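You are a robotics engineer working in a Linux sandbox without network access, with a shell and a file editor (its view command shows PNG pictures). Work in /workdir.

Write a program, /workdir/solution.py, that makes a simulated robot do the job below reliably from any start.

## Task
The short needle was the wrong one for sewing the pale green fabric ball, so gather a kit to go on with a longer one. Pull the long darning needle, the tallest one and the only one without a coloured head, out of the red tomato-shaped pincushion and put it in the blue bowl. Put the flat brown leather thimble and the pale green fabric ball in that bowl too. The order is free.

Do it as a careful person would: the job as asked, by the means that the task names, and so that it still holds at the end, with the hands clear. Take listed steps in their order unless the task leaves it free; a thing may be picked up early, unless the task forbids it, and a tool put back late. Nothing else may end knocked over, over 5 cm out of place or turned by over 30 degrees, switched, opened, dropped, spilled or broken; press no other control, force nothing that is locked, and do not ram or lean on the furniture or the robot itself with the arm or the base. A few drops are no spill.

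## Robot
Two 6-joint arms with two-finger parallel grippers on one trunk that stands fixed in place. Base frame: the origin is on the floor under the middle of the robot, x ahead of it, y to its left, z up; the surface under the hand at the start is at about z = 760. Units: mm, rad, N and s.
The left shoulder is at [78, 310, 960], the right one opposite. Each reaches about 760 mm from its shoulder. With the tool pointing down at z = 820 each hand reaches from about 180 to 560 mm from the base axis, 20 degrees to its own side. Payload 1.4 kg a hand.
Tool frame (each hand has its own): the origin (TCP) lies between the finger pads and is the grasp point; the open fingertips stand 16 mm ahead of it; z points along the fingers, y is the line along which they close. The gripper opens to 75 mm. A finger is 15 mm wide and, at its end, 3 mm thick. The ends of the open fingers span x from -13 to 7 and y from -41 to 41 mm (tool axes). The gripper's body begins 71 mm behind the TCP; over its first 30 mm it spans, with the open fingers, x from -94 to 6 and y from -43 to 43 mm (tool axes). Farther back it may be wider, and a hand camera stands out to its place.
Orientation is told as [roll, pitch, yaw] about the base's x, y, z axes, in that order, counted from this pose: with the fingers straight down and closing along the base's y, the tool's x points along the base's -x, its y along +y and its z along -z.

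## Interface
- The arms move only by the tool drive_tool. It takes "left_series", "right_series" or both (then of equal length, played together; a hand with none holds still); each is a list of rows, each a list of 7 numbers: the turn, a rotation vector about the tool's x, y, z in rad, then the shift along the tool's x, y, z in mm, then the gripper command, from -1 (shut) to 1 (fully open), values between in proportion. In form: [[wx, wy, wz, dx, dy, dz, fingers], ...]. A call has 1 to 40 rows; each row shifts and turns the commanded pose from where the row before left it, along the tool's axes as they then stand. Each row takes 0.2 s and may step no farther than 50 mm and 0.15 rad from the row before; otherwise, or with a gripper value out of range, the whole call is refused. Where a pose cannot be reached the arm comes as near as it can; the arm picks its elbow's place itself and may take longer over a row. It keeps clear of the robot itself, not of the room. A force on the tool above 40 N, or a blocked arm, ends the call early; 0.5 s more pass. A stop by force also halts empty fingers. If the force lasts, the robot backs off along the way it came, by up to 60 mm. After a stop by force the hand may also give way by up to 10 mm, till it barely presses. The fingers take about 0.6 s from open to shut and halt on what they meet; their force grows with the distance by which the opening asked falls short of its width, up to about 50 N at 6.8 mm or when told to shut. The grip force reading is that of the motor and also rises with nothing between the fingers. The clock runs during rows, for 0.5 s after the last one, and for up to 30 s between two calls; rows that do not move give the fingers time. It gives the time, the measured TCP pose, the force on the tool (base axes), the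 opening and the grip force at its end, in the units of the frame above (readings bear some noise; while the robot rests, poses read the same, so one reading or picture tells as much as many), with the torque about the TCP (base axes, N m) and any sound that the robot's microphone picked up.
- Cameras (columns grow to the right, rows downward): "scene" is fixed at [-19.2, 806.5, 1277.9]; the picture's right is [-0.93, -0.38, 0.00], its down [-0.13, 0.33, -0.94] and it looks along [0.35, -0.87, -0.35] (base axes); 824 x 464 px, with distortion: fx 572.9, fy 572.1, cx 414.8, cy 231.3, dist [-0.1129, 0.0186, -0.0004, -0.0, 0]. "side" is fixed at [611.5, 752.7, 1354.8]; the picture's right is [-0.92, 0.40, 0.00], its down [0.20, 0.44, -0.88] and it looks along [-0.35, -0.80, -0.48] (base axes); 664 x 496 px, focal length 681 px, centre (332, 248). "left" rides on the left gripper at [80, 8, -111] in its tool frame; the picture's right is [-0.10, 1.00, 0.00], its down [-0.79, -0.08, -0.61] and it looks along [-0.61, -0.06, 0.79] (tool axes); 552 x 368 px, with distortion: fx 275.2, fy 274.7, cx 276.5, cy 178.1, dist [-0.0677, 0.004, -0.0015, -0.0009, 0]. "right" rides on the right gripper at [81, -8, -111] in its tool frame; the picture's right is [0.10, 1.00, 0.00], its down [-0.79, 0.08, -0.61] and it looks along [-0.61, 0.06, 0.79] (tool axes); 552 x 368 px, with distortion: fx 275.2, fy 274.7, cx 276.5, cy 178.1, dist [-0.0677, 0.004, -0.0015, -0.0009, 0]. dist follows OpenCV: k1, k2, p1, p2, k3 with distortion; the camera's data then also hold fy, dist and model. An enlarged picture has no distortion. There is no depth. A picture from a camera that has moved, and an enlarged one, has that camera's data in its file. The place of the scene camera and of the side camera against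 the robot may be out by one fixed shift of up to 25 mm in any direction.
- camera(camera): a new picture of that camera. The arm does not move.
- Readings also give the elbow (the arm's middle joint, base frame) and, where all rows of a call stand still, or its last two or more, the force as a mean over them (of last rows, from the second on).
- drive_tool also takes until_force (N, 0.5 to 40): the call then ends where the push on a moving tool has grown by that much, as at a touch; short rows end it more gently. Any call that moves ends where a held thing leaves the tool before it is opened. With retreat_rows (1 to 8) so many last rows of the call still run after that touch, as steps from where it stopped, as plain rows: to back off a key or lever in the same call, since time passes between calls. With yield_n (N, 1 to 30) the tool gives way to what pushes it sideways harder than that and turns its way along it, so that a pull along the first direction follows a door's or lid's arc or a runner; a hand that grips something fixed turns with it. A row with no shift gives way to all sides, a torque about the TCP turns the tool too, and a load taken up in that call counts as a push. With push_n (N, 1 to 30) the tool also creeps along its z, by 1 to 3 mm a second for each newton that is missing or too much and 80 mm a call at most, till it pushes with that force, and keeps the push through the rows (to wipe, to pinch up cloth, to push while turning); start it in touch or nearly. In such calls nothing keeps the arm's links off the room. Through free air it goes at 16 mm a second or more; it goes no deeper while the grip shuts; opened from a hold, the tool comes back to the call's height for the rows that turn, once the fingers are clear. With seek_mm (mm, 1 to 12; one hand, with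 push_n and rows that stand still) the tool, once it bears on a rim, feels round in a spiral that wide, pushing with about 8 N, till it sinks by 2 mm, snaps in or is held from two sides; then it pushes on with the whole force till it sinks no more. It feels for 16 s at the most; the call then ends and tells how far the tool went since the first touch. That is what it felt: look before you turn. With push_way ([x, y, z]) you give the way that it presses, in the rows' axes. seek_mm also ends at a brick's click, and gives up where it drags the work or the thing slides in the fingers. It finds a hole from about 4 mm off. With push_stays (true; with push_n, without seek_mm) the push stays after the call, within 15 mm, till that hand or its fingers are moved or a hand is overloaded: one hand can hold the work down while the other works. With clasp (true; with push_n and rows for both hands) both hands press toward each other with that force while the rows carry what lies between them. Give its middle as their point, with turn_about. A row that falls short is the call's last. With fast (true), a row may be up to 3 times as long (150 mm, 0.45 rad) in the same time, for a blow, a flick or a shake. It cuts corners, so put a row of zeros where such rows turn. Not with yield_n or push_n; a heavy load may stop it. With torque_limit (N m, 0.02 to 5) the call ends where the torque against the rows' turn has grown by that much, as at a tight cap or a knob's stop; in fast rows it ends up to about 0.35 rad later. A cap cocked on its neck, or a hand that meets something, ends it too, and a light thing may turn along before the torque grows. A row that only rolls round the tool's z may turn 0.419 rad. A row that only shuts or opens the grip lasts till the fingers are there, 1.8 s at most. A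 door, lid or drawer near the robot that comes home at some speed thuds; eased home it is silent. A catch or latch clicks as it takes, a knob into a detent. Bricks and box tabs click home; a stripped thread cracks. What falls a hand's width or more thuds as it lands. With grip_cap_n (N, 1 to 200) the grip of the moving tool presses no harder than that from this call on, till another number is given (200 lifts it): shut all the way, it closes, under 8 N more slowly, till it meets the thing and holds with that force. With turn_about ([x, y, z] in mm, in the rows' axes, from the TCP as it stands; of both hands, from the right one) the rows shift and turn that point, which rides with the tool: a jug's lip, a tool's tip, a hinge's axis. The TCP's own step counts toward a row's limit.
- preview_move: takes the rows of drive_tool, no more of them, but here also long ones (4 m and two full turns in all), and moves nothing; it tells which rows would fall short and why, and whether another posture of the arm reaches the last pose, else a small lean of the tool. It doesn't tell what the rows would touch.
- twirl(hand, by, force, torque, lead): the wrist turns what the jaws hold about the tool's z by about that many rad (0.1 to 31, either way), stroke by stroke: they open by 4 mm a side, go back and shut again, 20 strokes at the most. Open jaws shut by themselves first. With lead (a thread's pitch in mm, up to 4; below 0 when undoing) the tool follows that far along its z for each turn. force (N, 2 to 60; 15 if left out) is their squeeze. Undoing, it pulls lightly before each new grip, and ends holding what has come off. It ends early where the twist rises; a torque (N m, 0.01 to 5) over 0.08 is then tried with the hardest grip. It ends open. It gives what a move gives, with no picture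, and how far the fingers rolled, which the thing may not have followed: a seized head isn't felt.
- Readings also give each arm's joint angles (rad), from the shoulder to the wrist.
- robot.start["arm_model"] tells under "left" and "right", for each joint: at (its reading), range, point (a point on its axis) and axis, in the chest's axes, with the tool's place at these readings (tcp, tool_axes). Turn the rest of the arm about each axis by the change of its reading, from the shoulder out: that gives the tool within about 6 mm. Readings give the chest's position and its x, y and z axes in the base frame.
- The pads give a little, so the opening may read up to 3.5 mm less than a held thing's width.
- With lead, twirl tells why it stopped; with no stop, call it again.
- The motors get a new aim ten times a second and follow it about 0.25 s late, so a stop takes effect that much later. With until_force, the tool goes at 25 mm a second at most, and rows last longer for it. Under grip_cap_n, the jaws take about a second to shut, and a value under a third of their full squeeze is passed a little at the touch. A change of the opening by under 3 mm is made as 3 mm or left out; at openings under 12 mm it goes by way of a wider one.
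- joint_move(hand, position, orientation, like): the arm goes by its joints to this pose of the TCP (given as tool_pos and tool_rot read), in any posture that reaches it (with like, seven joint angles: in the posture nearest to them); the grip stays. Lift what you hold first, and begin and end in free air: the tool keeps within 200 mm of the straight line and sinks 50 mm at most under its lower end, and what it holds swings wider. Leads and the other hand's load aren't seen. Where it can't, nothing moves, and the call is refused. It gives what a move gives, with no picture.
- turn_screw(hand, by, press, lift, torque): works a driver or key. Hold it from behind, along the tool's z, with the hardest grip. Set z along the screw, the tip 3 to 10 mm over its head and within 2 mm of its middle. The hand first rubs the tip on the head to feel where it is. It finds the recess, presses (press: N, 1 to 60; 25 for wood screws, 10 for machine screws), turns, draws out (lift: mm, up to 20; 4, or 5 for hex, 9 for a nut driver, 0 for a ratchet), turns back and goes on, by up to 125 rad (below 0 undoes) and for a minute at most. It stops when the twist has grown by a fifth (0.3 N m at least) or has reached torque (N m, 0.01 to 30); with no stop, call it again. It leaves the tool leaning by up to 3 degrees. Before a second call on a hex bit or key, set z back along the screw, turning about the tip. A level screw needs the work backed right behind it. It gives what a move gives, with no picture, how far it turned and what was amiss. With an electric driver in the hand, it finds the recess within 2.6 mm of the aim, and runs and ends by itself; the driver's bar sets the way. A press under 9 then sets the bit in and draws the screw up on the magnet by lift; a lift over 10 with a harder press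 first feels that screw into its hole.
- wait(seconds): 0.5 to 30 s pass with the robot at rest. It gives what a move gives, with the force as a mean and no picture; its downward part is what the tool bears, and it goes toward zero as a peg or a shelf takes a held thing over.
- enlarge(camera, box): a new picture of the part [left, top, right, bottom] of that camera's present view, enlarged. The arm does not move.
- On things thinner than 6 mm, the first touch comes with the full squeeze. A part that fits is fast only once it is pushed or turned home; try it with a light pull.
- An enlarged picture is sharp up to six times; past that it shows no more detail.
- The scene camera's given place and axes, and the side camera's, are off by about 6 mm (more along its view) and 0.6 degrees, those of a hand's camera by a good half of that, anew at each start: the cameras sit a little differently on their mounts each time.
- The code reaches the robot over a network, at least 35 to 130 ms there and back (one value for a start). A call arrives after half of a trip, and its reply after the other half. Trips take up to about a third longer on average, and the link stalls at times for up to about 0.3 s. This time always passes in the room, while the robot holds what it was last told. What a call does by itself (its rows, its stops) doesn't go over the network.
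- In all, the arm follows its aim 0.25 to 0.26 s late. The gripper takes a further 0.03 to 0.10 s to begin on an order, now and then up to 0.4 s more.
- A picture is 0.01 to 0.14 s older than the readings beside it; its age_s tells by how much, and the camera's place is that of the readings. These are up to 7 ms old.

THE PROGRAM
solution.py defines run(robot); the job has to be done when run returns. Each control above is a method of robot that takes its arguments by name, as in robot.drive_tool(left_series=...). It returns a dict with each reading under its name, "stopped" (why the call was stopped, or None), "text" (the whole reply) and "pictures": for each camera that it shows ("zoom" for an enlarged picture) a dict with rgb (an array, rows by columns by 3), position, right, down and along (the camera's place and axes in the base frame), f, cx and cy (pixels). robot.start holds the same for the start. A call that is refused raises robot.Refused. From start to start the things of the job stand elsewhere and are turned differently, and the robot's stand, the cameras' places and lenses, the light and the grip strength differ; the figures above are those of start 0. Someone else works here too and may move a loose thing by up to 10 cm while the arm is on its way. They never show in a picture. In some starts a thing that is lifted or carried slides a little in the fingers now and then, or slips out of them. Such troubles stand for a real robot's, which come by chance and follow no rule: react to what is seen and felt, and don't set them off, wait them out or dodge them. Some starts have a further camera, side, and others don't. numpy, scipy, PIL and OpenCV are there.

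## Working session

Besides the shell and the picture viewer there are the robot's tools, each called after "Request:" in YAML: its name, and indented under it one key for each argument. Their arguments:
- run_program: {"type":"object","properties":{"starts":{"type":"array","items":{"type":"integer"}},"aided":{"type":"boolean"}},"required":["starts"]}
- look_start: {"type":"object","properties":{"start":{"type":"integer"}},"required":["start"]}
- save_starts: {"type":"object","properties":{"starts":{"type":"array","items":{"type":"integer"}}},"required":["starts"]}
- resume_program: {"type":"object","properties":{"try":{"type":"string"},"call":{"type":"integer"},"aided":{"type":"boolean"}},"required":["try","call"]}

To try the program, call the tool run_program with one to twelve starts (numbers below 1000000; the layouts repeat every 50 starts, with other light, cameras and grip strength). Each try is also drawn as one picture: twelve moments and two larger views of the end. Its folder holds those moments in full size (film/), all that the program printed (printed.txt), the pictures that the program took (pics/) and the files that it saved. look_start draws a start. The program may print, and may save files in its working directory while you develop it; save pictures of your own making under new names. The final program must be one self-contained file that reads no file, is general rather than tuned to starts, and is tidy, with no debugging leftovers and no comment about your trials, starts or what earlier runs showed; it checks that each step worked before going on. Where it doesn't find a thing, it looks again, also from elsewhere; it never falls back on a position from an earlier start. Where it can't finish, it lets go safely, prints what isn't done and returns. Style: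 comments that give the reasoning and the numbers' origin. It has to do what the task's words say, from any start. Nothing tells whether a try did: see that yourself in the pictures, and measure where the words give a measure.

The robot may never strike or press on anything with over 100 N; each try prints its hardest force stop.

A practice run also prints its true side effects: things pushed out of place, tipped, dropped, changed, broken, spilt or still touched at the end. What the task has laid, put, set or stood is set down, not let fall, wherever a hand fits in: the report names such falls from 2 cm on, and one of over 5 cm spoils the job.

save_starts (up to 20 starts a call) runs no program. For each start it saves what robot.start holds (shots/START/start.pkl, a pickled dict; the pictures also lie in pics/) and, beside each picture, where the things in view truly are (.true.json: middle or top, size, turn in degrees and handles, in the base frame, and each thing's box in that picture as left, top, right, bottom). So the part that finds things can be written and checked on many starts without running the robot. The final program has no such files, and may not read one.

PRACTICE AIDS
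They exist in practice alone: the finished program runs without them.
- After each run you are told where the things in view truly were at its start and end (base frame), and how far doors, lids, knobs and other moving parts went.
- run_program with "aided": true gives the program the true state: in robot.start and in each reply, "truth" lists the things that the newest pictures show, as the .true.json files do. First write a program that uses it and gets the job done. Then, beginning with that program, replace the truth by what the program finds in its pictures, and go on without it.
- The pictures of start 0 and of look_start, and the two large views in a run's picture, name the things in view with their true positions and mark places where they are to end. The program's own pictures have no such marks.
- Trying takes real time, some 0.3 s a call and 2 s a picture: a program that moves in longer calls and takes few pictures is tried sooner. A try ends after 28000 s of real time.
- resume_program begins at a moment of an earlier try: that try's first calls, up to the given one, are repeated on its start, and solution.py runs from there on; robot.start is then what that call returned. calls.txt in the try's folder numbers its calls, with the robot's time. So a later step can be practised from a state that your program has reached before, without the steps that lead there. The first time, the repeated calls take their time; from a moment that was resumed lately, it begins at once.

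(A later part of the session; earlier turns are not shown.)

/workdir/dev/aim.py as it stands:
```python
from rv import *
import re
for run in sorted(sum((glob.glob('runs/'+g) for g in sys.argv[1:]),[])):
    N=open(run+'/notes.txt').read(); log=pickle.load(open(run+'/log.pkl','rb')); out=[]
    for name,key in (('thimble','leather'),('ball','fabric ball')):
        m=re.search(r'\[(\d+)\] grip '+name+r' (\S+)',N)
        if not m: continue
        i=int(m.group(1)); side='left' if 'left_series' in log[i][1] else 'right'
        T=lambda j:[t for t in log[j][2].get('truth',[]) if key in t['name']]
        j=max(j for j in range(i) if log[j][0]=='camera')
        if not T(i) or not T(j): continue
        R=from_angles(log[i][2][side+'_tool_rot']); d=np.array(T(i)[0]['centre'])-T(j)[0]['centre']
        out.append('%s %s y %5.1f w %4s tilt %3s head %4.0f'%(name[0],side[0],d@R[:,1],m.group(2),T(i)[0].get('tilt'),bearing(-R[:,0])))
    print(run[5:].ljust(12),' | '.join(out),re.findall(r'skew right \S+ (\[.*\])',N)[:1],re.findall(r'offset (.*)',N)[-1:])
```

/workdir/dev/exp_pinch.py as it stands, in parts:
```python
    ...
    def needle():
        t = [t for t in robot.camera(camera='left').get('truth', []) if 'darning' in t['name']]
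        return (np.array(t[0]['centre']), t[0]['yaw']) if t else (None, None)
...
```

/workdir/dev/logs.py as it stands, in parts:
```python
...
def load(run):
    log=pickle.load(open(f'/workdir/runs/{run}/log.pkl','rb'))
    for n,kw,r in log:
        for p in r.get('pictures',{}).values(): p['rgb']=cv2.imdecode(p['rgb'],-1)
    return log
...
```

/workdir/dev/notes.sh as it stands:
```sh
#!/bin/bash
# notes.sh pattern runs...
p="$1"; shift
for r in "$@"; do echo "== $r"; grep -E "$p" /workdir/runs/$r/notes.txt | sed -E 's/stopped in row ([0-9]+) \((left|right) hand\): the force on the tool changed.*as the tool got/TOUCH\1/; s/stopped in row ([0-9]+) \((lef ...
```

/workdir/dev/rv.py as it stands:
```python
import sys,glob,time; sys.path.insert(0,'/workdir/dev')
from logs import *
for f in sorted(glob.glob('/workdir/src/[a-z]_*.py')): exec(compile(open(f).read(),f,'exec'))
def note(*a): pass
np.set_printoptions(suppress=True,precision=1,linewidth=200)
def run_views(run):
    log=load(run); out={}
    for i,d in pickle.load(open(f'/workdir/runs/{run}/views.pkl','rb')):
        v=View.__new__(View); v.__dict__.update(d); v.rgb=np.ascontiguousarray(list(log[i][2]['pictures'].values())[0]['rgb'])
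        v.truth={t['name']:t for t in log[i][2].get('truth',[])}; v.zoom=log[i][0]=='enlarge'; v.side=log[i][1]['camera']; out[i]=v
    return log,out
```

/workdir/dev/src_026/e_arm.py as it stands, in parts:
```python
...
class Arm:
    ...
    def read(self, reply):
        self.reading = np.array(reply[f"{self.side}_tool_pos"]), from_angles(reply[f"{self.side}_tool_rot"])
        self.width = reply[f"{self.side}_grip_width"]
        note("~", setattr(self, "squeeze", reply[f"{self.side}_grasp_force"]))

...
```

Request:
run_program:
  starts: [21,7,2,20,25,9]
  aided: true

```text
start 21: the program ran to its end; ended at 220 s after 155 calls; force stops 0; side effects: none; picture: runs/027_start21/film.png
truly, at the start (base frame, mm): long darning needle middle [533.0, 119.0, 811.0], turned -124.0 degrees; scrap bowl middle [359.0, -30.0, 782.0], turned 22.0 degrees; leather thimble middle [450.0, -314.0, 766.0], turned 60.0 degrees; fabric ball middle [380.0, -180.0, 775.0], turned -90.0 degrees; finished fabric bead middle [605.0, 429.0, 777.0], turned -90.0 degrees; pot of finished beads middle [630.0, 415.0, 790.0], turned 10.0 degrees; finished fabric bead middle [630.0, 415.0, 777.0], turned -90.0 degrees; finished fabric bead middle [630.0, 443.0, 777.0], turned -90.0 degrees; finished fabric bead middle [630.0, 386.0, 777.0], turned -90.0 degrees; sewing box lid middle [691.0, -331.0, 813.0], turned to -0.0 degrees (shut 0.0, open 93.0); finished fabric bead middle [655.0, 429.0, 777.0], turned -90.0 degrees; finished fabric bead middle [655.0, 400.0, 777.0], turned -90.0 degrees; bail of the pot of finished beads middle [680.0, 424.0, 822.0], turned to -0.0 degrees (shut 0.0, open 165.0); pincushion middle [520.0, 100.0, 782.0], turned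 90.0 degrees; sewing box middle [692.0, -331.0, 785.0], turned -91.0 degrees; stray fabric scrap middle [684.0, -59.0, 766.0], its own corners [[678.0, -45.0, 766.0], [677.0, -67.0, 766.0], [689.0, -68.0, 766.0], [690.0, -57.0, 766.0]], 100% lying open
truly, at the end (base frame, mm): long darning needle middle [369.0, -27.0, 767.0], turned -128.0 degrees; scrap bowl middle [363.0, -29.0, 782.0], turned 33.0 degrees; leather thimble middle [368.0, -19.0, 774.0], turned 57.0 degrees; fabric ball middle [339.0, -46.0, 787.0], turned -71.0 degrees; finished fabric bead middle [605.0, 429.0, 777.0], turned -90.0 degrees; pot of finished beads middle [630.0, 415.0, 790.0], turned 10.0 degrees; finished fabric bead middle [630.0, 415.0, 777.0], turned -90.0 degrees; finished fabric bead middle [630.0, 443.0, 777.0], turned -90.0 degrees; glass-headed pin middle [500.0, 96.0, 804.0], turned 32.0 degrees; pincushion middle [518.0, 107.0, 782.0], turned 92.0 degrees; glass-headed pin middle [515.0, 84.0, 802.0], turned 83.0 degrees; bail of the pot of finished beads middle [680.0, 424.0, 822.0], turned to -0.0 degrees (shut 0.0, open 165.0); glass-headed pin middle [532.0, 92.0, 804.0], turned 134.0 degrees
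truly, parts that move: sewing box lid turns from 0 (shut) to 93 (open) degrees: -0 at the start, -0 to -0 on the way, -0 at the end; bail of the pot of finished beads turns from 0 (shut) to 165 (open) degrees: -0 at the start, -0 to -0 on the way, -0 at the end; second drawer of the notions chest slides from 0 (shut) to 140 (open) mm: 0 at the start, 0 to 0 on the way, 0 at the end; third drawer of the notions chest slides from 0 (shut) to 140 (open) mm: 0 at the start, 0 to 0 on the way, 0 at the end; top drawer of the notions chest slides from 0 (shut) to 140 (open) mm: 0 at the start, 0 to 0 on the way, 0 at the end; bottom drawer of the notions chest slides from 0 (shut) to 140 (open) mm: 0 at the start, 0 to 0 on the way, 0 at the end; lid of the recipe box turns from 0 (shut) to 110 (open) degrees: -0 at the start, -0 to -0 on the way, -0 at the end
All three things are in the bowl.

start 7: the program ran to its end; ended at 213 s after 146 calls; force stops 0; side effects: none; picture: runs/027_start7/film.png
truly, at the start (base frame, mm): scrap bowl middle [359.0, -20.0, 782.0], turned 24.0 degrees; leather thimble middle [451.0, -211.0, 766.0], turned -135.0 degrees; fabric ball middle [380.0, -180.0, 775.0], turned -90.0 degrees; pot of finished beads middle [630.0, 415.0, 790.0], turned 10.0 degrees; finished fabric bead middle [630.0, 415.0, 777.0], turned -90.0 degrees; finished fabric bead middle [630.0, 443.0, 777.0], turned -90.0 degrees; finished fabric bead middle [630.0, 386.0, 777.0], turned -90.0 degrees; pincushion middle [520.0, 100.0, 782.0], turned 90.0 degrees; finished fabric bead middle [655.0, 429.0, 777.0], turned -90.0 degrees; finished fabric bead middle [655.0, 400.0, 777.0], turned -90.0 degrees; bail of the pot of finished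 beads middle [680.0, 424.0, 822.0], turned to -0.0 degrees (shut 0.0, open 165.0)
truly, at the end (base frame, mm): long darning needle middle [349.0, -12.0, 767.0], turned -122.0 degrees; scrap bowl middle [358.0, -20.0, 782.0], turned 25.0 degrees; leather thimble middle [343.0, -13.0, 775.0], turned -120.0 degrees; fabric ball middle [371.0, -18.0, 783.0], turned -119.0 degrees; glass-headed pin middle [509.0, 124.0, 804.0], turned -70.0 degrees; glass-headed pin middle [494.0, 112.0, 802.0], turned -19.0 degrees; pot of finished beads middle [630.0, 415.0, 790.0], turned 10.0 degrees; finished fabric bead middle [630.0, 415.0, 777.0], turned -90.0 degrees; glass-headed pin middle [499.0, 94.0, 804.0], turned 33.0 degrees; finished fabric bead middle [630.0, 443.0, 777.0], turned -90.0 degrees; pincushion middle [517.0, 105.0, 782.0], turned 93.0 degrees; glass-headed pin middle [540.0, 108.0, 802.0], turned -173.0 degrees; finished fabric bead middle [655.0, 400.0, 777.0], turned -90.0 degrees; glass-headed pin middle [514.0, 82.0, 802.0], turned 84.0 degrees; finished fabric bead middle [655.0, 429.0, 777.0], turned -90.0 degrees; bail of the pot of finished beads middle [680.0, 424.0, 822.0], turned to -0.0 degrees (shut 0.0, open 165.0)
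truly, parts that move: bail of the pot of finished beads turns from 0 (shut) to 165 (open) degrees: -0 at the start, -0 to -0 on the way, -0 at the end; sewing box lid turns from 0 (shut) to 93 (open) degrees: -0 at the start, -0 to -0 on the way, -0 at the end
All three things are in the bowl.

start 2: the program ran to its end; ended at 208 s after 135 calls; force stops 0; side effects: none; picture: runs/027_start2/film.png
truly, at the start (base frame, mm): scrap bowl middle [403.0, 94.0, 782.0], turned 48.0 degrees; leather thimble middle [490.0, -228.0, 766.0], turned -144.0 degrees; fabric ball middle [430.0, -80.0, 775.0], turned -90.0 degrees
truly, at the end (base frame, mm): long darning needle middle [404.0, 90.0, 767.0], turned -128.0 degrees; scrap bowl middle [407.0, 94.0, 782.0], turned 56.0 degrees; leather thimble middle [416.0, 107.0, 774.0], turned 126.0 degrees; fabric ball middle [402.0, 77.0, 782.0], turned -122.0 degrees; glass-headed pin middle [544.0, 210.0, 802.0], turned -19.0 degrees; glass-headed pin middle [559.0, 221.0, 804.0], turned -71.0 degrees; glass-headed pin middle [548.0, 191.0, 804.0], turned 32.0 degrees; glass-headed pin middle [563.0, 179.0, 802.0], turned 84.0 degrees; pincushion middle [566.0, 202.0, 782.0], turned 92.0 degrees; glass-headed pin middle [589.0, 205.0, 802.0], turned -173.0 degrees; glass-headed pin middle [580.0, 188.0, 804.0], turned 135.0 degrees
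truly, parts that move: bail of the pot of finished beads turns from 0 (shut) to 165 (open) degrees: -0 at the start, -0 to -0 on the way, -0 at the end; sewing box lid turns from 0 (shut) to 93 (open) degrees: -0 at the start, -0 to -0 on the way, -0 at the end; second drawer of the notions chest slides from 0 (shut) to 140 (open) mm: 0 at the start, 0 to 0 on the way, 0 at the end; top drawer of the notions chest slides from 0 (shut) to 140 (open) mm: 0 at the start, 0 to 0 on the way, 0 at the end; third drawer of the notions chest slides from 0 (shut) to 140 (open) mm: 0 at the start, 0 to 0 on the way, 0 at the end; bottom drawer of the notions chest slides from 0 (shut) to 140 (open) mm: 0 at the start, 0 to 0 on the way, 0 at the end; bail of the small aluminium pot turns from 0 (shut) to 165 (open) degrees: -0 at the start, -0 to -0 on the way, -0 at the end
All three things are in the bowl.

start 20: the program ran to its end; ended at 222 s after 153 calls; force stops 0; side effects: none; picture: runs/027_start20/film.png
truly, at the start (base frame, mm): scrap bowl middle [364.0, 32.0, 782.0], turned -166.0 degrees; leather thimble middle [443.0, -231.0, 766.0], turned -128.0 degrees; fabric ball middle [380.0, -130.0, 775.0], turned -90.0 degrees; finished fabric bead middle [605.0, 479.0, 777.0], turned -90.0 degrees; pot of finished beads middle [630.0, 465.0, 790.0], turned 10.0 degrees; finished fabric bead middle [630.0, 436.0, 777.0], turned -90.0 degrees; finished fabric bead middle [630.0, 465.0, 777.0], turned -90.0 degrees; finished fabric bead middle [630.0, 493.0, 777.0], turned -90.0 degrees; pincushion middle [520.0, 150.0, 782.0], turned 90.0 degrees; finished fabric bead middle [655.0, 450.0, 777.0], turned -90.0 degrees; finished fabric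 bead middle [655.0, 479.0, 777.0], turned -90.0 degrees; bail of the pot of finished beads middle [680.0, 474.0, 822.0], turned to -0.0 degrees (shut 0.0, open 165.0); sewing box lid middle [691.0, -281.0, 813.0], turned to -0.0 degrees (shut 0.0, open 93.0)
truly, at the end (base frame, mm): long darning needle middle [372.0, 33.0, 767.0], turned -132.0 degrees; scrap bowl middle [368.0, 31.0, 782.0], turned -161.0 degrees; leather thimble middle [367.0, 22.0, 774.0], turned -178.0 degrees; fabric ball middle [376.0, 48.0, 783.0], turned -59.0 degrees; glass-headed pin middle [491.0, 164.0, 802.0], turned -16.0 degrees; glass-headed pin middle [506.0, 176.0, 804.0], turned -68.0 degrees; glass-headed pin middle [497.0, 146.0, 804.0], turned 35.0 degrees; glass-headed pin middle [537.0, 161.0, 802.0], turned -171.0 degrees; pincushion middle [514.0, 157.0, 782.0], turned 95.0 degrees; glass-headed pin middle [512.0, 134.0, 802.0], turned 86.0 degrees; glass-headed pin middle [528.0, 144.0, 804.0], turned 138.0 degrees; finished fabric bead middle [605.0, 479.0, 777.0], turned -90.0 degrees; pot of finished beads middle [630.0, 465.0, 790.0], turned 10.0 degrees
truly, parts that move: bail of the pot of finished beads turns from 0 (shut) to 165 (open) degrees: -0 at the start, -0 to -0 on the way, -0 at the end; sewing box lid turns from 0 (shut) to 93 (open) degrees: -0 at the start, -0 to -0 on the way, -0 at the end; second drawer of the notions chest slides from 0 (shut) to 140 (open) mm: 0 at the start, 0 to 0 on the way, 0 at the end; third drawer of the notions chest slides from 0 (shut) to 140 (open) mm: 0 at the start, 0 to 0 on the way, 0 at the end; top drawer of the notions chest slides from 0 (shut) to 140 (open) mm: 0 at the start, 0 to 0 on the way, 0 at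 the end; bottom drawer of the notions chest slides from 0 (shut) to 140 (open) mm: 0 at the start, 0 to 0 on the way, 0 at the end
All three things are in the bowl.

start 25: the program ran to its end; ended at 201 s after 134 calls; force stops 0; side effects: none; picture: runs/027_start25/film.png
truly, at the start (base frame, mm): scrap bowl middle [393.0, 75.0, 782.0], turned 71.0 degrees; leather thimble middle [416.0, -75.0, 766.0], turned -173.0 degrees; fabric ball middle [380.0, -130.0, 775.0], turned -90.0 degrees; finished fabric bead middle [605.0, 451.0, 777.0], turned -90.0 degrees; finished fabric bead middle [605.0, 479.0, 777.0], turned -90.0 degrees; pincushion middle [520.0, 150.0, 782.0], turned 90.0 degrees; pot of finished beads middle [630.0, 465.0, 790.0], turned 10.0 degrees; finished fabric bead middle [630.0, 465.0, 777.0], turned -90.0 degrees; finished fabric bead middle [630.0, 436.0, 777.0], turned -90.0 degrees; finished fabric bead middle [630.0, 493.0, 777.0], turned -90.0 degrees
truly, at the end (base frame, mm): long darning needle middle [394.0, 69.0, 767.0], turned -143.0 degrees; scrap bowl middle [393.0, 75.0, 782.0], turned 71.0 degrees; leather thimble middle [385.0, 80.0, 774.0], turned 138.0 degrees; fabric ball middle [419.0, 80.0, 786.0], turned -128.0 degrees; glass-headed pin middle [492.0, 162.0, 802.0], turned -17.0 degrees; glass-headed pin middle [507.0, 174.0, 804.0], turned -69.0 degrees; glass-headed pin middle [498.0, 144.0, 804.0], turned 34.0 degrees; finished fabric bead middle [605.0, 451.0, 777.0], turned -90.0 degrees; glass-headed pin middle [538.0, 159.0, 802.0], turned -171.0 degrees; pincushion middle [515.0, 155.0, 782.0], turned 94.0 degrees; glass-headed pin middle [513.0, 132.0, 802.0], turned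 86.0 degrees; finished fabric bead middle [605.0, 479.0, 777.0], turned -90.0 degrees; glass-headed pin middle [530.0, 141.0, 804.0], turned 137.0 degrees; pot of finished beads middle [630.0, 465.0, 790.0], turned 10.0 degrees; finished fabric bead middle [630.0, 465.0, 777.0], turned -90.0 degrees; finished fabric bead middle [630.0, 493.0, 777.0], turned -90.0 degrees
truly, parts that move: sewing box lid turns from 0 (shut) to 93 (open) degrees: -0 at the start, -0 to -0 on the way, -0 at the end
All three things are in the bowl.

start 9: the program ran to its end; ended at 181 s after 131 calls; force stops 0; side effects: none; picture: runs/027_start9/film.png
truly, at the start (base frame, mm): scrap bowl middle [367.0, 63.0, 782.0], turned 70.0 degrees; leather thimble middle [445.0, -80.0, 766.0], turned 73.0 degrees; fabric ball middle [380.0, -80.0, 775.0], turned -90.0 degrees; pincushion middle [520.0, 200.0, 782.0], turned 90.0 degrees
truly, at the end (base frame, mm): long darning needle middle [363.0, 65.0, 767.0], turned -151.0 degrees; scrap bowl middle [367.0, 63.0, 782.0], turned 70.0 degrees; leather thimble middle [363.0, 72.0, 774.0], turned 67.0 degrees; fabric ball middle [392.0, 65.0, 784.0], turned -119.0 degrees; glass-headed pin middle [493.0, 213.0, 802.0], turned -18.0 degrees; glass-headed pin middle [508.0, 225.0, 804.0], turned -69.0 degrees; glass-headed pin middle [498.0, 194.0, 804.0], turned 33.0 degrees; glass-headed pin middle [513.0, 182.0, 802.0], turned 85.0 degrees; pincushion middle [515.0, 205.0, 782.0], turned 93.0 degrees; glass-headed pin middle [538.0, 209.0, 802.0], turned -172.0 degrees; glass-headed pin middle [530.0, 191.0, 804.0], turned 136.0 degrees; pot of finished beads middle [630.0, 515.0, 790.0], turned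 10.0 degrees; thread spool middle [618.0, -590.0, 797.0], turned -90.0 degrees
truly, parts that move: sewing box lid turns from 0 (shut) to 93 (open) degrees: -0 at the start, -0 to -0 on the way, -0 at the end
All three things are in the bowl.
```

```bash
cd /workdir && dev/notes.sh 'centre|grip |touch|down |TROUBLE|!!|skew right' 027_start{21,7,2,20,25,9}; python3 dev/aim.py '027*'
```

```text
== 027_start21
[39] set down needle [ 15.6  12.8 -10.5] axes z [-0.1 -0.2 -1. ] x [-0.8 -0.5  0.2]
[44] down needle [-0.2 -2.   6.5] middle z 786.85 0.00 45.10
[64] skew right True [-6.9 -0.2  1.1] 1.71
[74] centre thimble wander 3.48 roll -4.26 aside 6.74 along -1.23 46.80
[83] touch thimble [1.4 0.1 1.2]
[84] grip thimble 18.90 16.40 [ 1.   0.  -0.1]
[91] set down thimble [  1.    2.5 -19.7] axes z [-0. -0. -1.] x [-0.6 -0.8  0. ]
[96] down thimble [0.4 1.1 3. ] middle z 776.20 18.90 15.60
[114] centre ball wander -1.79 roll 2.17 aside -3.07 along -2.98 47.10
[121] touch ball [-1.1 -0.9  8.8]
[129] centre ball wander 0.41 roll -0.48 aside 0.68 along 0.59 49.20
[137] touch ball [ 0.3  0.  -0.2]
[138] grip ball 25.50 13.50 [ 1.  -1.2 -0.3]
[142] set down ball [-15.  -13.8  -7.5] axes z [ 0.1  0.1 -1. ] x [-0.8 -0.6 -0.2]
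[147] down ball [-0.5  0.3  1. ] middle z 794.26 23.70 18.00
== 027_start7
[36] set down needle [ 15.9  14.9 -10. ] axes z [-0.1 -0.1 -1. ] x [-0.7 -0.7  0.2]
[41] down needle [-0.1  0.   1.6] middle z 781.61 0.00 54.10
[71] skew right True [-4.5 -0.1  2.8] 3.49
[81] centre thimble wander 2.22 roll -2.69 aside 4.22 along 0.97 47.40
[90] touch thimble [0.1 0.6 2.7]
[91] grip thimble 19.00 16.00 [ 0.5 -0.1  0. ]
[98] set down thimble [ -3.2  -3.  -19.5] axes z [ 0.  0. -1.] x [-0.7 -0.7 -0. ]
[103] down thimble [0.1 0.8 2.1] middle z 775.58 18.90 16.80
[121] centre ball wander -0.28 roll 0.34 aside -0.47 along -0.67 48.20
[128] touch ball [ 0.3 -0.3  4.4]
[129] grip ball 25.30 15.70 [1.4 1.3 0.1]
[133] set down ball [ 11.3  -1.7 -10. ] axes z [ 0.4  0.3 -0.9] x [-0.8 -0.2 -0.5]
[138] down ball [1.3 1.6 5.5] middle z 797.98 24.60 17.40
== 027_start2
[36] set down needle [ 13.5  15.9 -10.1] axes z [-0.1 -0.1 -1. ] x [-0.6 -0.8  0.2]
[41] down needle [ 1.4 -1.8  5.5] middle z 785.74 0.00 47.70
[60] skew right True [-0.9 -0.2 -5.9] 0.63
[70] centre thimble wander 0.93 roll -1.15 aside 1.84 along 1.43 46.40
[78] touch thimble [0.9 1.5 0.3]
[79] grip thimble 18.70 18.80 [-0.9  1.4 -0.2]
[83] set down thimble [  0.8   8.  -16.7] axes z [ 0.   0.2 -1. ] x [-0.5  0.9  0.2]
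[88] down thimble [0.  0.4 5.7] middle z 780.11 18.70 18.40
[107] centre ball wander -0.53 roll 0.69 aside -0.98 along -1.24 43.90
[117] touch ball [ 1.6 -1.6  2.1]
[118] grip ball 25.20 15.20 [ 1.2 -2.  -0.1]
[122] set down ball [ -0.1 -11.2 -10.1] axes z [ 0.  -0.3 -0.9] x [-0.   0.9 -0.3]
[127] down ball [ 0.9 -1.3  2.6] middle z 793.97 24.50 16.60
== 027_start20
[39] set down needle [ 13.8  13.2 -10.7] axes z [-0.  -0.2 -1. ] x [-0.8 -0.6  0.2]
[44] down needle [-1.   0.2  0.4] middle z 780.56 0.00 46.30
[63] skew right True [-3.1  1.1  1.4] 6.47
[73] centre thimble wander 4.05 roll -4.79 aside 7.64 along -4.57 48.40
[81] touch thimble [0.9 0.7 7.8]
[89] centre thimble wander -2.07 roll 2.58 aside -4.03 along 1.43 46.00
[97] touch thimble [ 0.1 -0.4 -0.9]
[98] grip thimble 18.90 19.70 [ 2.7 -1.1  0.1]
[105] set down thimble [ -4.4  -0.3 -19.5] axes z [ 0.  0. -1.] x [-1.  0. -0.]
[110] down thimble [-0.5 -1.4  3.6] middle z 777.03 18.50 18.50
[128] centre ball wander 0.58 roll -0.71 aside 1.00 along -1.09 46.80
[134] touch ball [0.8 0.4 6.7]
[135] grip ball 24.10 15.20 [1.1 1.2 0.3]
[139] set down ball [  7.2   8.9 -10.2] axes z [ 0.3  0.2 -0.9] x [-0.8 -0.5 -0.3]
[144] down ball [-0.1  0.5  3.8] middle z 795.19 23.40 16.60
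== 027_start25
[36] set down needle [ 17.5  12.3 -10.7] axes z [-0.1 -0.1 -1. ] x [-0.8 -0.6  0.2]
[41] down needle [ 0.3 -0.5  1.1] middle z 781.18 0.00 49.90
[60] skew right True [-1.5 -1.8  2. ] 1.81
[70] centre thimble wander 0.83 roll -1.01 aside 1.61 along -0.50 47.40
[80] touch thimble [0.7 0.8 2.7]
[81] grip thimble 19.20 16.90 [-0.5  0.6  0.1]
[85] set down thimble [ -9.3   5.  -16.4] axes z [-0.1  0.2 -1. ] x [-0.8  0.5  0.2]
[90] down thimble [0.6 0.9 6.1] middle z 780.74 18.50 16.10
[108] centre ball wander 0.11 roll -0.14 aside 0.19 along 1.56 47.70
[115] touch ball [ 0.2  0.1 -2.4]
[116] grip ball 24.80 16.30 [-0.1  0.7 -0.2]
[120] set down ball [ 11.4  -1.5 -11.5] axes z [ 0.3  0.3 -0.9] x [-0.9 -0.1 -0.3]
[125] down ball [1.8 2.2 4.2] middle z 794.46 24.10 16.10
== 027_start9
[36] set down needle [18.2 11.3 -9.7] axes z [-0.1 -0.1 -1. ] x [-0.8 -0.5  0.2]
[41] down needle [ 0.2 -0.4  0.3] middle z 780.25 0.00 54.10
[61] skew right True [ 2.1 -0.8 -2.5] 4.24
[71] centre thimble wander -0.13 roll 0.15 aside -0.25 along -0.55 47.00
[78] touch thimble [0.3 0.9 5.3]
[79] grip thimble 18.80 16.10 [-2.8  0.5 -0.5]
[83] set down thimble [ -2.    2.3 -18.5] axes z [ 0.1  0.2 -1. ] x [-0.3 -0.9 -0.2]
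[88] down thimble [-0.3 -0.2  1.3] middle z 774.57 18.80 15.50
[106] centre ball wander 0.44 roll -0.53 aside 0.75 along 1.54 48.00
[113] touch ball [ 1.3  1.  -2.4]
[114] grip ball 26.50 14.90 [ 0.6  1.8 -0.2]
[118] set down ball [ -3.5 -10.9  -5.6] axes z [ 0.   0.3 -0.9] x [-0.9 -0.5 -0.2]
[123] down ball [0.1 1.2 1.1] middle z 796.42 24.50 16.30
027_start2   t r y   0.6 w 18.70 tilt   1 head   40 | b l y  -1.4 w 25.20 tilt   0 head  -44 ['[-0.9 -0.2 -5.9]'] ['[ 6.  -2.8 -0.8]']
027_start20  t r y  -3.5 w 18.90 tilt   1 head   50 | b r y   1.3 w 24.10 tilt   0 head   28 ['[-3.1  1.1  1.4]'] ['[-2.6  4.5  2.7]']
027_start21  t r y  -2.2 w 18.90 tilt   0 head   61 | b r y  -4.2 w 25.50 tilt   5 head   18 ['[-6.9 -0.2  1.1]'] ['[-5.  -0.1  5.2]']
027_start25  t r y  -1.6 w 19.20 tilt   0 head   10 | b r y   0.4 w 24.80 tilt   1 head   25 ['[-1.5 -1.8  2. ]'] ['[-1.2 -0.1  7.9]']
027_start7   t r y  -1.4 w 19.00 tilt   0 head   45 | b r y   0.0 w 25.30 tilt   1 head   18 ['[-4.5 -0.1  2.8]'] ['[ 1.8 -3.3 -0.3]']
027_start9   t r y   3.1 w 18.80 tilt   0 head   77 | b r y  -0.8 w 26.50 tilt   0 head   37 ['[ 2.1 -0.8 -2.5]'] ['[ 3.6 -1.2 -1.3]']
```

View /workdir/runs/027_start21/film.png

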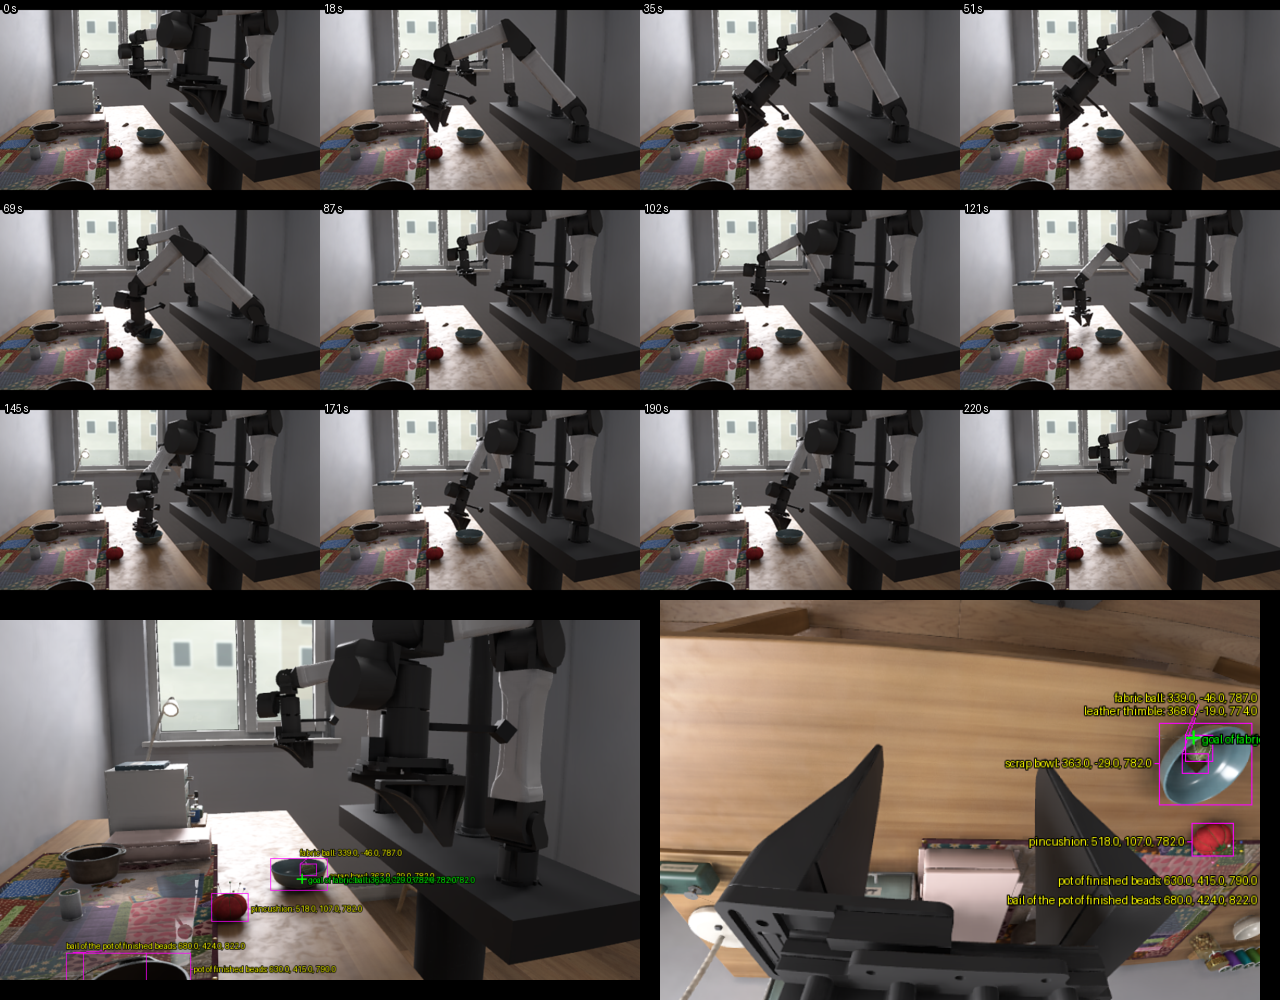

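```bash
cd /workdir && cat dev/moves.py; python3 dev/moves.py 027_start{21,2,20} | cut -c1-200
```

```text
import sys,pickle,numpy as np
# moves.py RUN... : when things truly moved (aided runs)
for run in sys.argv[1:]:
    log=pickle.load(open(f'/workdir/runs/{run}/log.pkl','rb')); last={}; out=[]
    for i,(n,k,r) in enumerate(log):
        for t in r.get('truth',[]):
            if 'centre' not in t: continue
            c=np.array(t['centre'],float); y=t.get('yaw',0)
            if t['name'] in last and t['name'] in ('scrap bowl','pincushion'):
                c0,y0,i0=last[t['name']]
                if np.linalg.norm(c-c0)>2 or abs((y-y0+180)%360-180)>3: out.append(f"{t['name']}[{i0}-{i}] {(c-c0).round().tolist()} {(y-y0+180)%360-180:.0f}deg")
            last[t['name']]=(c,y,i)
    print(run,'; '.join(out)[:600])
027_start21 pincushion[32-33] [-2.0, 6.0, 0.0] 2deg; scrap bowl[44-45] [3.0, 0.0, 1.0] 4deg; scrap bowl[47-48] [3.0, -1.0, -2.0] 8deg; scrap bowl[96-97] [-2.0, 1.0, 0.0] 0deg
027_start2 pincushion[28-29] [2.0, -2.0, 1.0] -2deg; pincushion[29-30] [-6.0, 4.0, -1.0] 4deg; scrap bowl[41-42] [2.0, 1.0, 0.0] 3deg; scrap bowl[44-45] [2.0, -1.0, -1.0] 5deg
027_start20 pincushion[32-33] [-6.0, 6.0, 0.0] 4deg
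```

```bash
cd /workdir && cat dev/ntruth.py; python3 - <<'E'
import pickle,numpy as np
for run,a,b in (('027_start21',41,50),('027_start2',38,47),('027_start20',41,50),('027_start7',38,47),('027_start25',38,47),('027_start9',38,47)):
    log=pickle.load(open(f'/workdir/runs/{run}/log.pkl','rb')); print(run)
    for i in range(a,b):
        n,k,r=log[i]
        if n!='drive_tool': continue
        T={t['name']:t for t in r.get('truth',[])}; B=T.get('scrap bowl',{}); N=T.get('long darning needle',{})
        print(' ',i,r['left_tool_pos'],r['left_grip_width'],'bowl',B.get('centre'),B.get('yaw'),B.get('tilt'),'needle',N.get('centre'),N.get('tilt'),N.get('foot_top_z'))
E
```

```text
import sys,pickle,numpy as np
log=pickle.load(open(f'/workdir/runs/{sys.argv[1]}/log.pkl','rb'))
for i in range(int(sys.argv[2]),min(len(log),int(sys.argv[3])+1)):
    n,k,r=log[i]; t=[t for t in r.get('truth',[]) if 'darning' in t['name']]
    print(i,n,r.get('left_tool_pos'),r.get('left_grip_width'),r.get('left_grasp_force'),t and (t[0]['centre'],t[0]['yaw'],t[0].get('foot_top_z')))
027_start21
  41 [379.9, -13.7, 800.5] 0.0 bowl [359.0, -30.0, 782.0] 22.0 0 needle [367.0, -26.0, 788.0] 71 [775.0, 801.0]
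  44 [378.4, -15.2, 793.6] 0.0 bowl [359.0, -29.0, 783.0] 21.0 2 needle [365.0, -28.0, 781.0] 74 [768.0, 794.0]
  45 [379.7, -16.3, 793.0] 14.1 bowl [362.0, -29.0, 784.0] 25.0 4 needle [366.0, -28.0, 769.0] 58 [767.0, 772.0]
  48 [375.9, -13.0, 853.9] 14.1 bowl [365.0, -30.0, 782.0] 33.0 0 needle [369.0, -28.0, 767.0] 59 [767.0, 768.0]
  49 [375.5, -12.7, 862.0] 14.1 bowl [365.0, -30.0, 782.0] 33.0 0 needle [369.0, -28.0, 767.0] 59 [767.0, 768.0]
027_start2
  38 [417.2, 112.1, 799.5] 0.0 bowl [403.0, 94.0, 782.0] 48.0 0 needle [404.0, 93.0, 783.0] 18 [774.0, 791.0]
  41 [417.9, 111.1, 793.3] 0.0 bowl [403.0, 94.0, 783.0] 48.0 2 needle [404.0, 91.0, 777.0] 19 [769.0, 785.0]
  42 [417.6, 110.5, 793.6] 13.9 bowl [405.0, 95.0, 783.0] 51.0 2 needle [403.0, 91.0, 769.0] 30 [767.0, 770.0]
  45 [412.6, 113.1, 855.8] 13.9 bowl [407.0, 94.0, 782.0] 56.0 0 needle [406.0, 91.0, 767.0] 40 [767.0, 768.0]
  46 [389.6, 106.1, 882.1] 74.6 bowl [407.0, 94.0, 782.0] 56.0 0 needle [406.0, 91.0, 767.0] 40 [767.0, 768.0]
027_start20
  41 [375.0, 37.7, 810.5] 0.0 bowl [364.0, 32.0, 782.0] -166.0 0 needle [366.0, 35.0, 793.0] 59 [780.0, 806.0]
  44 [374.8, 37.4, 798.9] 0.0 bowl [364.0, 32.0, 782.0] -166.0 0 needle [366.0, 35.0, 782.0] 62 [768.0, 795.0]
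  45 [376.2, 35.9, 799.3] 14.0 bowl [366.0, 32.0, 782.0] -163.0 1 needle [369.0, 36.0, 768.0] 62 [767.0, 769.0]
  48 [373.8, 39.1, 866.4] 14.0 bowl [367.0, 32.0, 782.0] -160.0 0 needle [370.0, 36.0, 767.0] 63 [767.0, 768.0]
  49 [350.1, 35.8, 892.9] 74.5 bowl [367.0, 32.0, 782.0] -160.0 0 needle [370.0, 36.0, 767.0] 63 [767.0, 768.0]
027_start7
  38 [369.5, -14.4, 805.7] 0.0 bowl [359.0, -20.0, 782.0] 24.0 0 needle [359.0, -26.0, 795.0] 50 [782.0, 808.0]
  41 [368.8, -14.1, 795.8] 0.0 bowl [359.0, -20.0, 782.0] 24.0 0 needle [358.0, -25.0, 785.0] 50 [772.0, 798.0]
  42 [368.4, -14.5, 794.4] 14.1 bowl [359.0, -20.0, 782.0] 24.0 0 needle [358.0, -19.0, 767.0] 47 [767.0, 768.0]
  45 [368.4, -15.2, 794.0] 0.0 bowl [359.0, -20.0, 782.0] 24.0 0 needle [358.0, -19.0, 767.0] 47 [767.0, 768.0]
  46 [367.0, -14.0, 793.6] 14.1 bowl [359.0, -20.0, 782.0] 24.0 0 needle [358.0, -19.0, 767.0] 47 [767.0, 768.0]
027_start25
  38 [408.0, 80.0, 813.0] 0.0 bowl [393.0, 75.0, 782.0] 71.0 0 needle [392.0, 74.0, 796.0] 35 [785.0, 807.0]
  41 [407.8, 79.8, 801.7] 0.0 bowl [393.0, 75.0, 782.0] 71.0 0 needle [392.0, 74.0, 785.0] 34 [773.0, 796.0]
  42 [406.9, 80.0, 799.8] 14.0 bowl [393.0, 75.0, 782.0] 71.0 0 needle [391.0, 73.0, 767.0] 28 [767.0, 768.0]
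  45 [406.7, 82.7, 869.1] 14.0 bowl [393.0, 75.0, 782.0] 71.0 0 needle [391.0, 73.0, 767.0] 28 [767.0, 768.0]
  46 [377.6, 77.1, 895.3] 74.9 bowl [393.0, 75.0, 782.0] 71.0 0 needle [391.0, 73.0, 767.0] 28 [767.0, 768.0]
027_start9
  38 [381.1, 67.6, 811.1] 0.0 bowl [367.0, 63.0, 782.0] 70.0 0 needle [366.0, 61.0, 796.0] 43 [784.0, 808.0]
  41 [380.4, 66.9, 798.2] 0.0 bowl [367.0, 63.0, 782.0] 70.0 0 needle [365.0, 60.0, 783.0] 43 [771.0, 795.0]
  42 [380.1, 66.8, 798.0] 14.0 bowl [367.0, 63.0, 782.0] 70.0 0 needle [365.0, 62.0, 767.0] 32 [767.0, 768.0]
  45 [378.2, 69.6, 864.3] 14.0 bowl [367.0, 63.0, 782.0] 70.0 0 needle [365.0, 62.0, 767.0] 32 [767.0, 768.0]
  46 [377.1, 70.1, 872.2] 14.0 bowl [367.0, 63.0, 782.0] 70.0 0 needle [365.0, 62.0, 767.0] 32 [767.0, 768.0]
```

```bash
cd /workdir && cat > dev/stat.py <<'E'
import sys,glob,pickle,re,numpy as np
# stat.py globs: bowl/cushion moves, troubles
for run in sorted(sum((glob.glob('/workdir/runs/'+g) for g in sys.argv[1:]),[])):
    try: log=pickle.load(open(run+'/log.pkl','rb'))
    except Exception: continue
    N=open(run+'/notes.txt').read(); out=[]
    for name in ('scrap bowl','pincushion'):
        T=[t for n,k,r in log for t in r.get('truth',[]) if t['name']==name]
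        if T: out.append('%s %4.1f mm %3.0f deg tilt %2.0f'%(name[-4:],np.linalg.norm(np.array(T[-1]['centre'])-T[0]['centre']),(T[-1]['yaw']-T[0]['yaw']+180)%360-180,max(t.get('tilt',0) for t in T)))
    m=re.search(r'\[(\d+)\] down needle.*middle z (\S+)',N)
    if m:
        T=[t for t in log[int(m.group(1))][2].get('truth',[]) if 'darning' in t['name']]
        if T: out.append('needle z %s (believed %s) %s'%(T[0]['centre'][2],m.group(2),T[0].get('foot_top_z')))
    print(run[14:].ljust(13),' | '.join(out),re.findall(r'TROUBLE (.{0,50})',N))
E
python3 dev/stat.py '018*' '021*' '027*'
```

```text
018_start14   bowl  5.1 mm  10 deg tilt  4 | hion  4.5 mm   3 deg tilt  0 | needle z 783.0 (believed 785.52) [771.0, 795.0] []
018_start15   bowl  1.0 mm   1 deg tilt  0 | hion  5.8 mm   2 deg tilt  0 | needle z 784.0 (believed 783.43) [772.0, 797.0] []
018_start16   bowl  0.0 mm   0 deg tilt  0 | hion  3.0 mm  -6 deg tilt  1 ['needle the needle is not in the fingers', 'needle the needle is not in the fingers', 'needle the needle is not in the fingers', 'needle the needle is not in the fingers', 'needle the needle is not in the fingers', 'needle the needle is not in the fingers']
018_start17   bowl  3.6 mm   5 deg tilt  4 | hion  7.2 mm   3 deg tilt  0 | needle z 780.0 (believed 785.02) [769.0, 792.0] []
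018_start18   bowl  3.2 mm  -6 deg tilt  2 | hion  2.2 mm   2 deg tilt  0 | needle z 784.0 (believed 783.28) [773.0, 796.0] []
018_start19   bowl  2.0 mm   3 deg tilt  1 | hion  6.4 mm   5 deg tilt  0 | needle z 785.0 (believed 782.86) [775.0, 795.0] []
018_start20   bowl  7.0 mm  13 deg tilt  5 | hion  9.2 mm   4 deg tilt  0 | needle z 787.0 (believed 786.23) [776.0, 798.0] ['thimble the fingers did not get down beside the th', 'thimble the fingers did not get down beside the th', 'thimble the fingers did not get down beside the th', 'thimble the fingers did not get down beside the th', 'thimble the fingers did not get down beside the th', 'thimble the fingers did not get down beside the th', 'ball the fingers did not get down beside the ball', 'ball the fingers did not get down beside the ball', 'ball the fingers did not get down beside the ball', 'ball the fingers did not get down beside the ball', 'ball the fingers did not get down beside the ball', 'ball the fingers did not get down beside the ball']
018_start21   bowl  1.4 mm  -2 deg tilt  3 | hion  8.1 mm   3 deg tilt  0 | needle z 779.0 (believed 784.69) [768.0, 790.0] ['thimble the thimble is not in the fingers']
018_start22   bowl  3.0 mm   1 deg tilt  0 | hion  5.7 mm   5 deg tilt  0 | needle z 782.0 (believed 782.45) [767.0, 796.0] []
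018_start23   bowl  2.2 mm   6 deg tilt  2 | hion  4.2 mm   4 deg tilt  0 | needle z 779.0 (believed 785.11) [768.0, 789.0] []
018_start24   bowl  3.2 mm   7 deg tilt  2 | hion  7.2 mm   2 deg tilt  0 | needle z 781.0 (believed 785.07) [767.0, 796.0] []
018_start25   bowl  6.1 mm  11 deg tilt  4 | hion  6.4 mm   3 deg tilt  0 | needle z 786.0 (believed 784.65) [775.0, 797.0] ['needle it does not show in the bowl', 'needle the needle has fallen, and is too thin to b', 'needle the needle has fallen, and is too thin to b']
021_start12   bowl  0.0 mm   0 deg tilt  0 | hion  6.4 mm   4 deg tilt  0 | needle z 785.0 (believed 785.01) [769.0, 801.0] []
021_start16   bowl  0.0 mm   0 deg tilt  0 | hion  6.7 mm   1 deg tilt  0 | needle z 781.0 (believed 784.16) [767.0, 794.0] []
021_start20   bowl  1.0 mm   1 deg tilt  0 | hion  8.1 mm   5 deg tilt  0 | needle z 787.0 (believed 781.46) [781.0, 794.0] ['thimble the thimble is not in the fingers']
021_start21   bowl  2.2 mm  -1 deg tilt  4 | hion  7.8 mm  -1 deg tilt  0 | needle z 780.0 (believed 785.70) [768.0, 792.0] ['thimble the thimble is not in the fingers', 'thimble the thimble is not in the fingers']
021_start25   bowl  0.0 mm   0 deg tilt  0 | hion  6.1 mm   8 deg tilt  0 | needle z 793.0 (believed 781.22) [789.0, 797.0] []
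021_start9    bowl  4.1 mm   0 deg tilt  0 | hion  7.1 mm   5 deg tilt  0 | needle z 784.0 (believed 780.97) [773.0, 796.0] []
027_start2    bowl  4.0 mm   8 deg tilt  2 | hion  4.5 mm   2 deg tilt  1 | needle z 777.0 (believed 785.74) [769.0, 785.0] []
027_start20   bowl  4.1 mm   5 deg tilt  1 | hion  9.2 mm   5 deg tilt  0 | needle z 782.0 (believed 780.56) [768.0, 795.0] []
027_start21   bowl  4.1 mm  11 deg tilt  4 | hion  7.3 mm   2 deg tilt  0 | needle z 781.0 (believed 786.85) [768.0, 794.0] []
027_start25   bowl  0.0 mm   0 deg tilt  0 | hion  7.1 mm   4 deg tilt  0 | needle z 785.0 (believed 781.18) [773.0, 796.0] []
027_start7    bowl  1.0 mm   1 deg tilt  0 | hion  5.8 mm   3 deg tilt  0 | needle z 785.0 (believed 781.61) [772.0, 798.0] []
027_start9    bowl  0.0 mm   0 deg tilt  0 | hion  7.1 mm   3 deg tilt  0 | needle z 783.0 (believed 780.25) [771.0, 795.0] []
```

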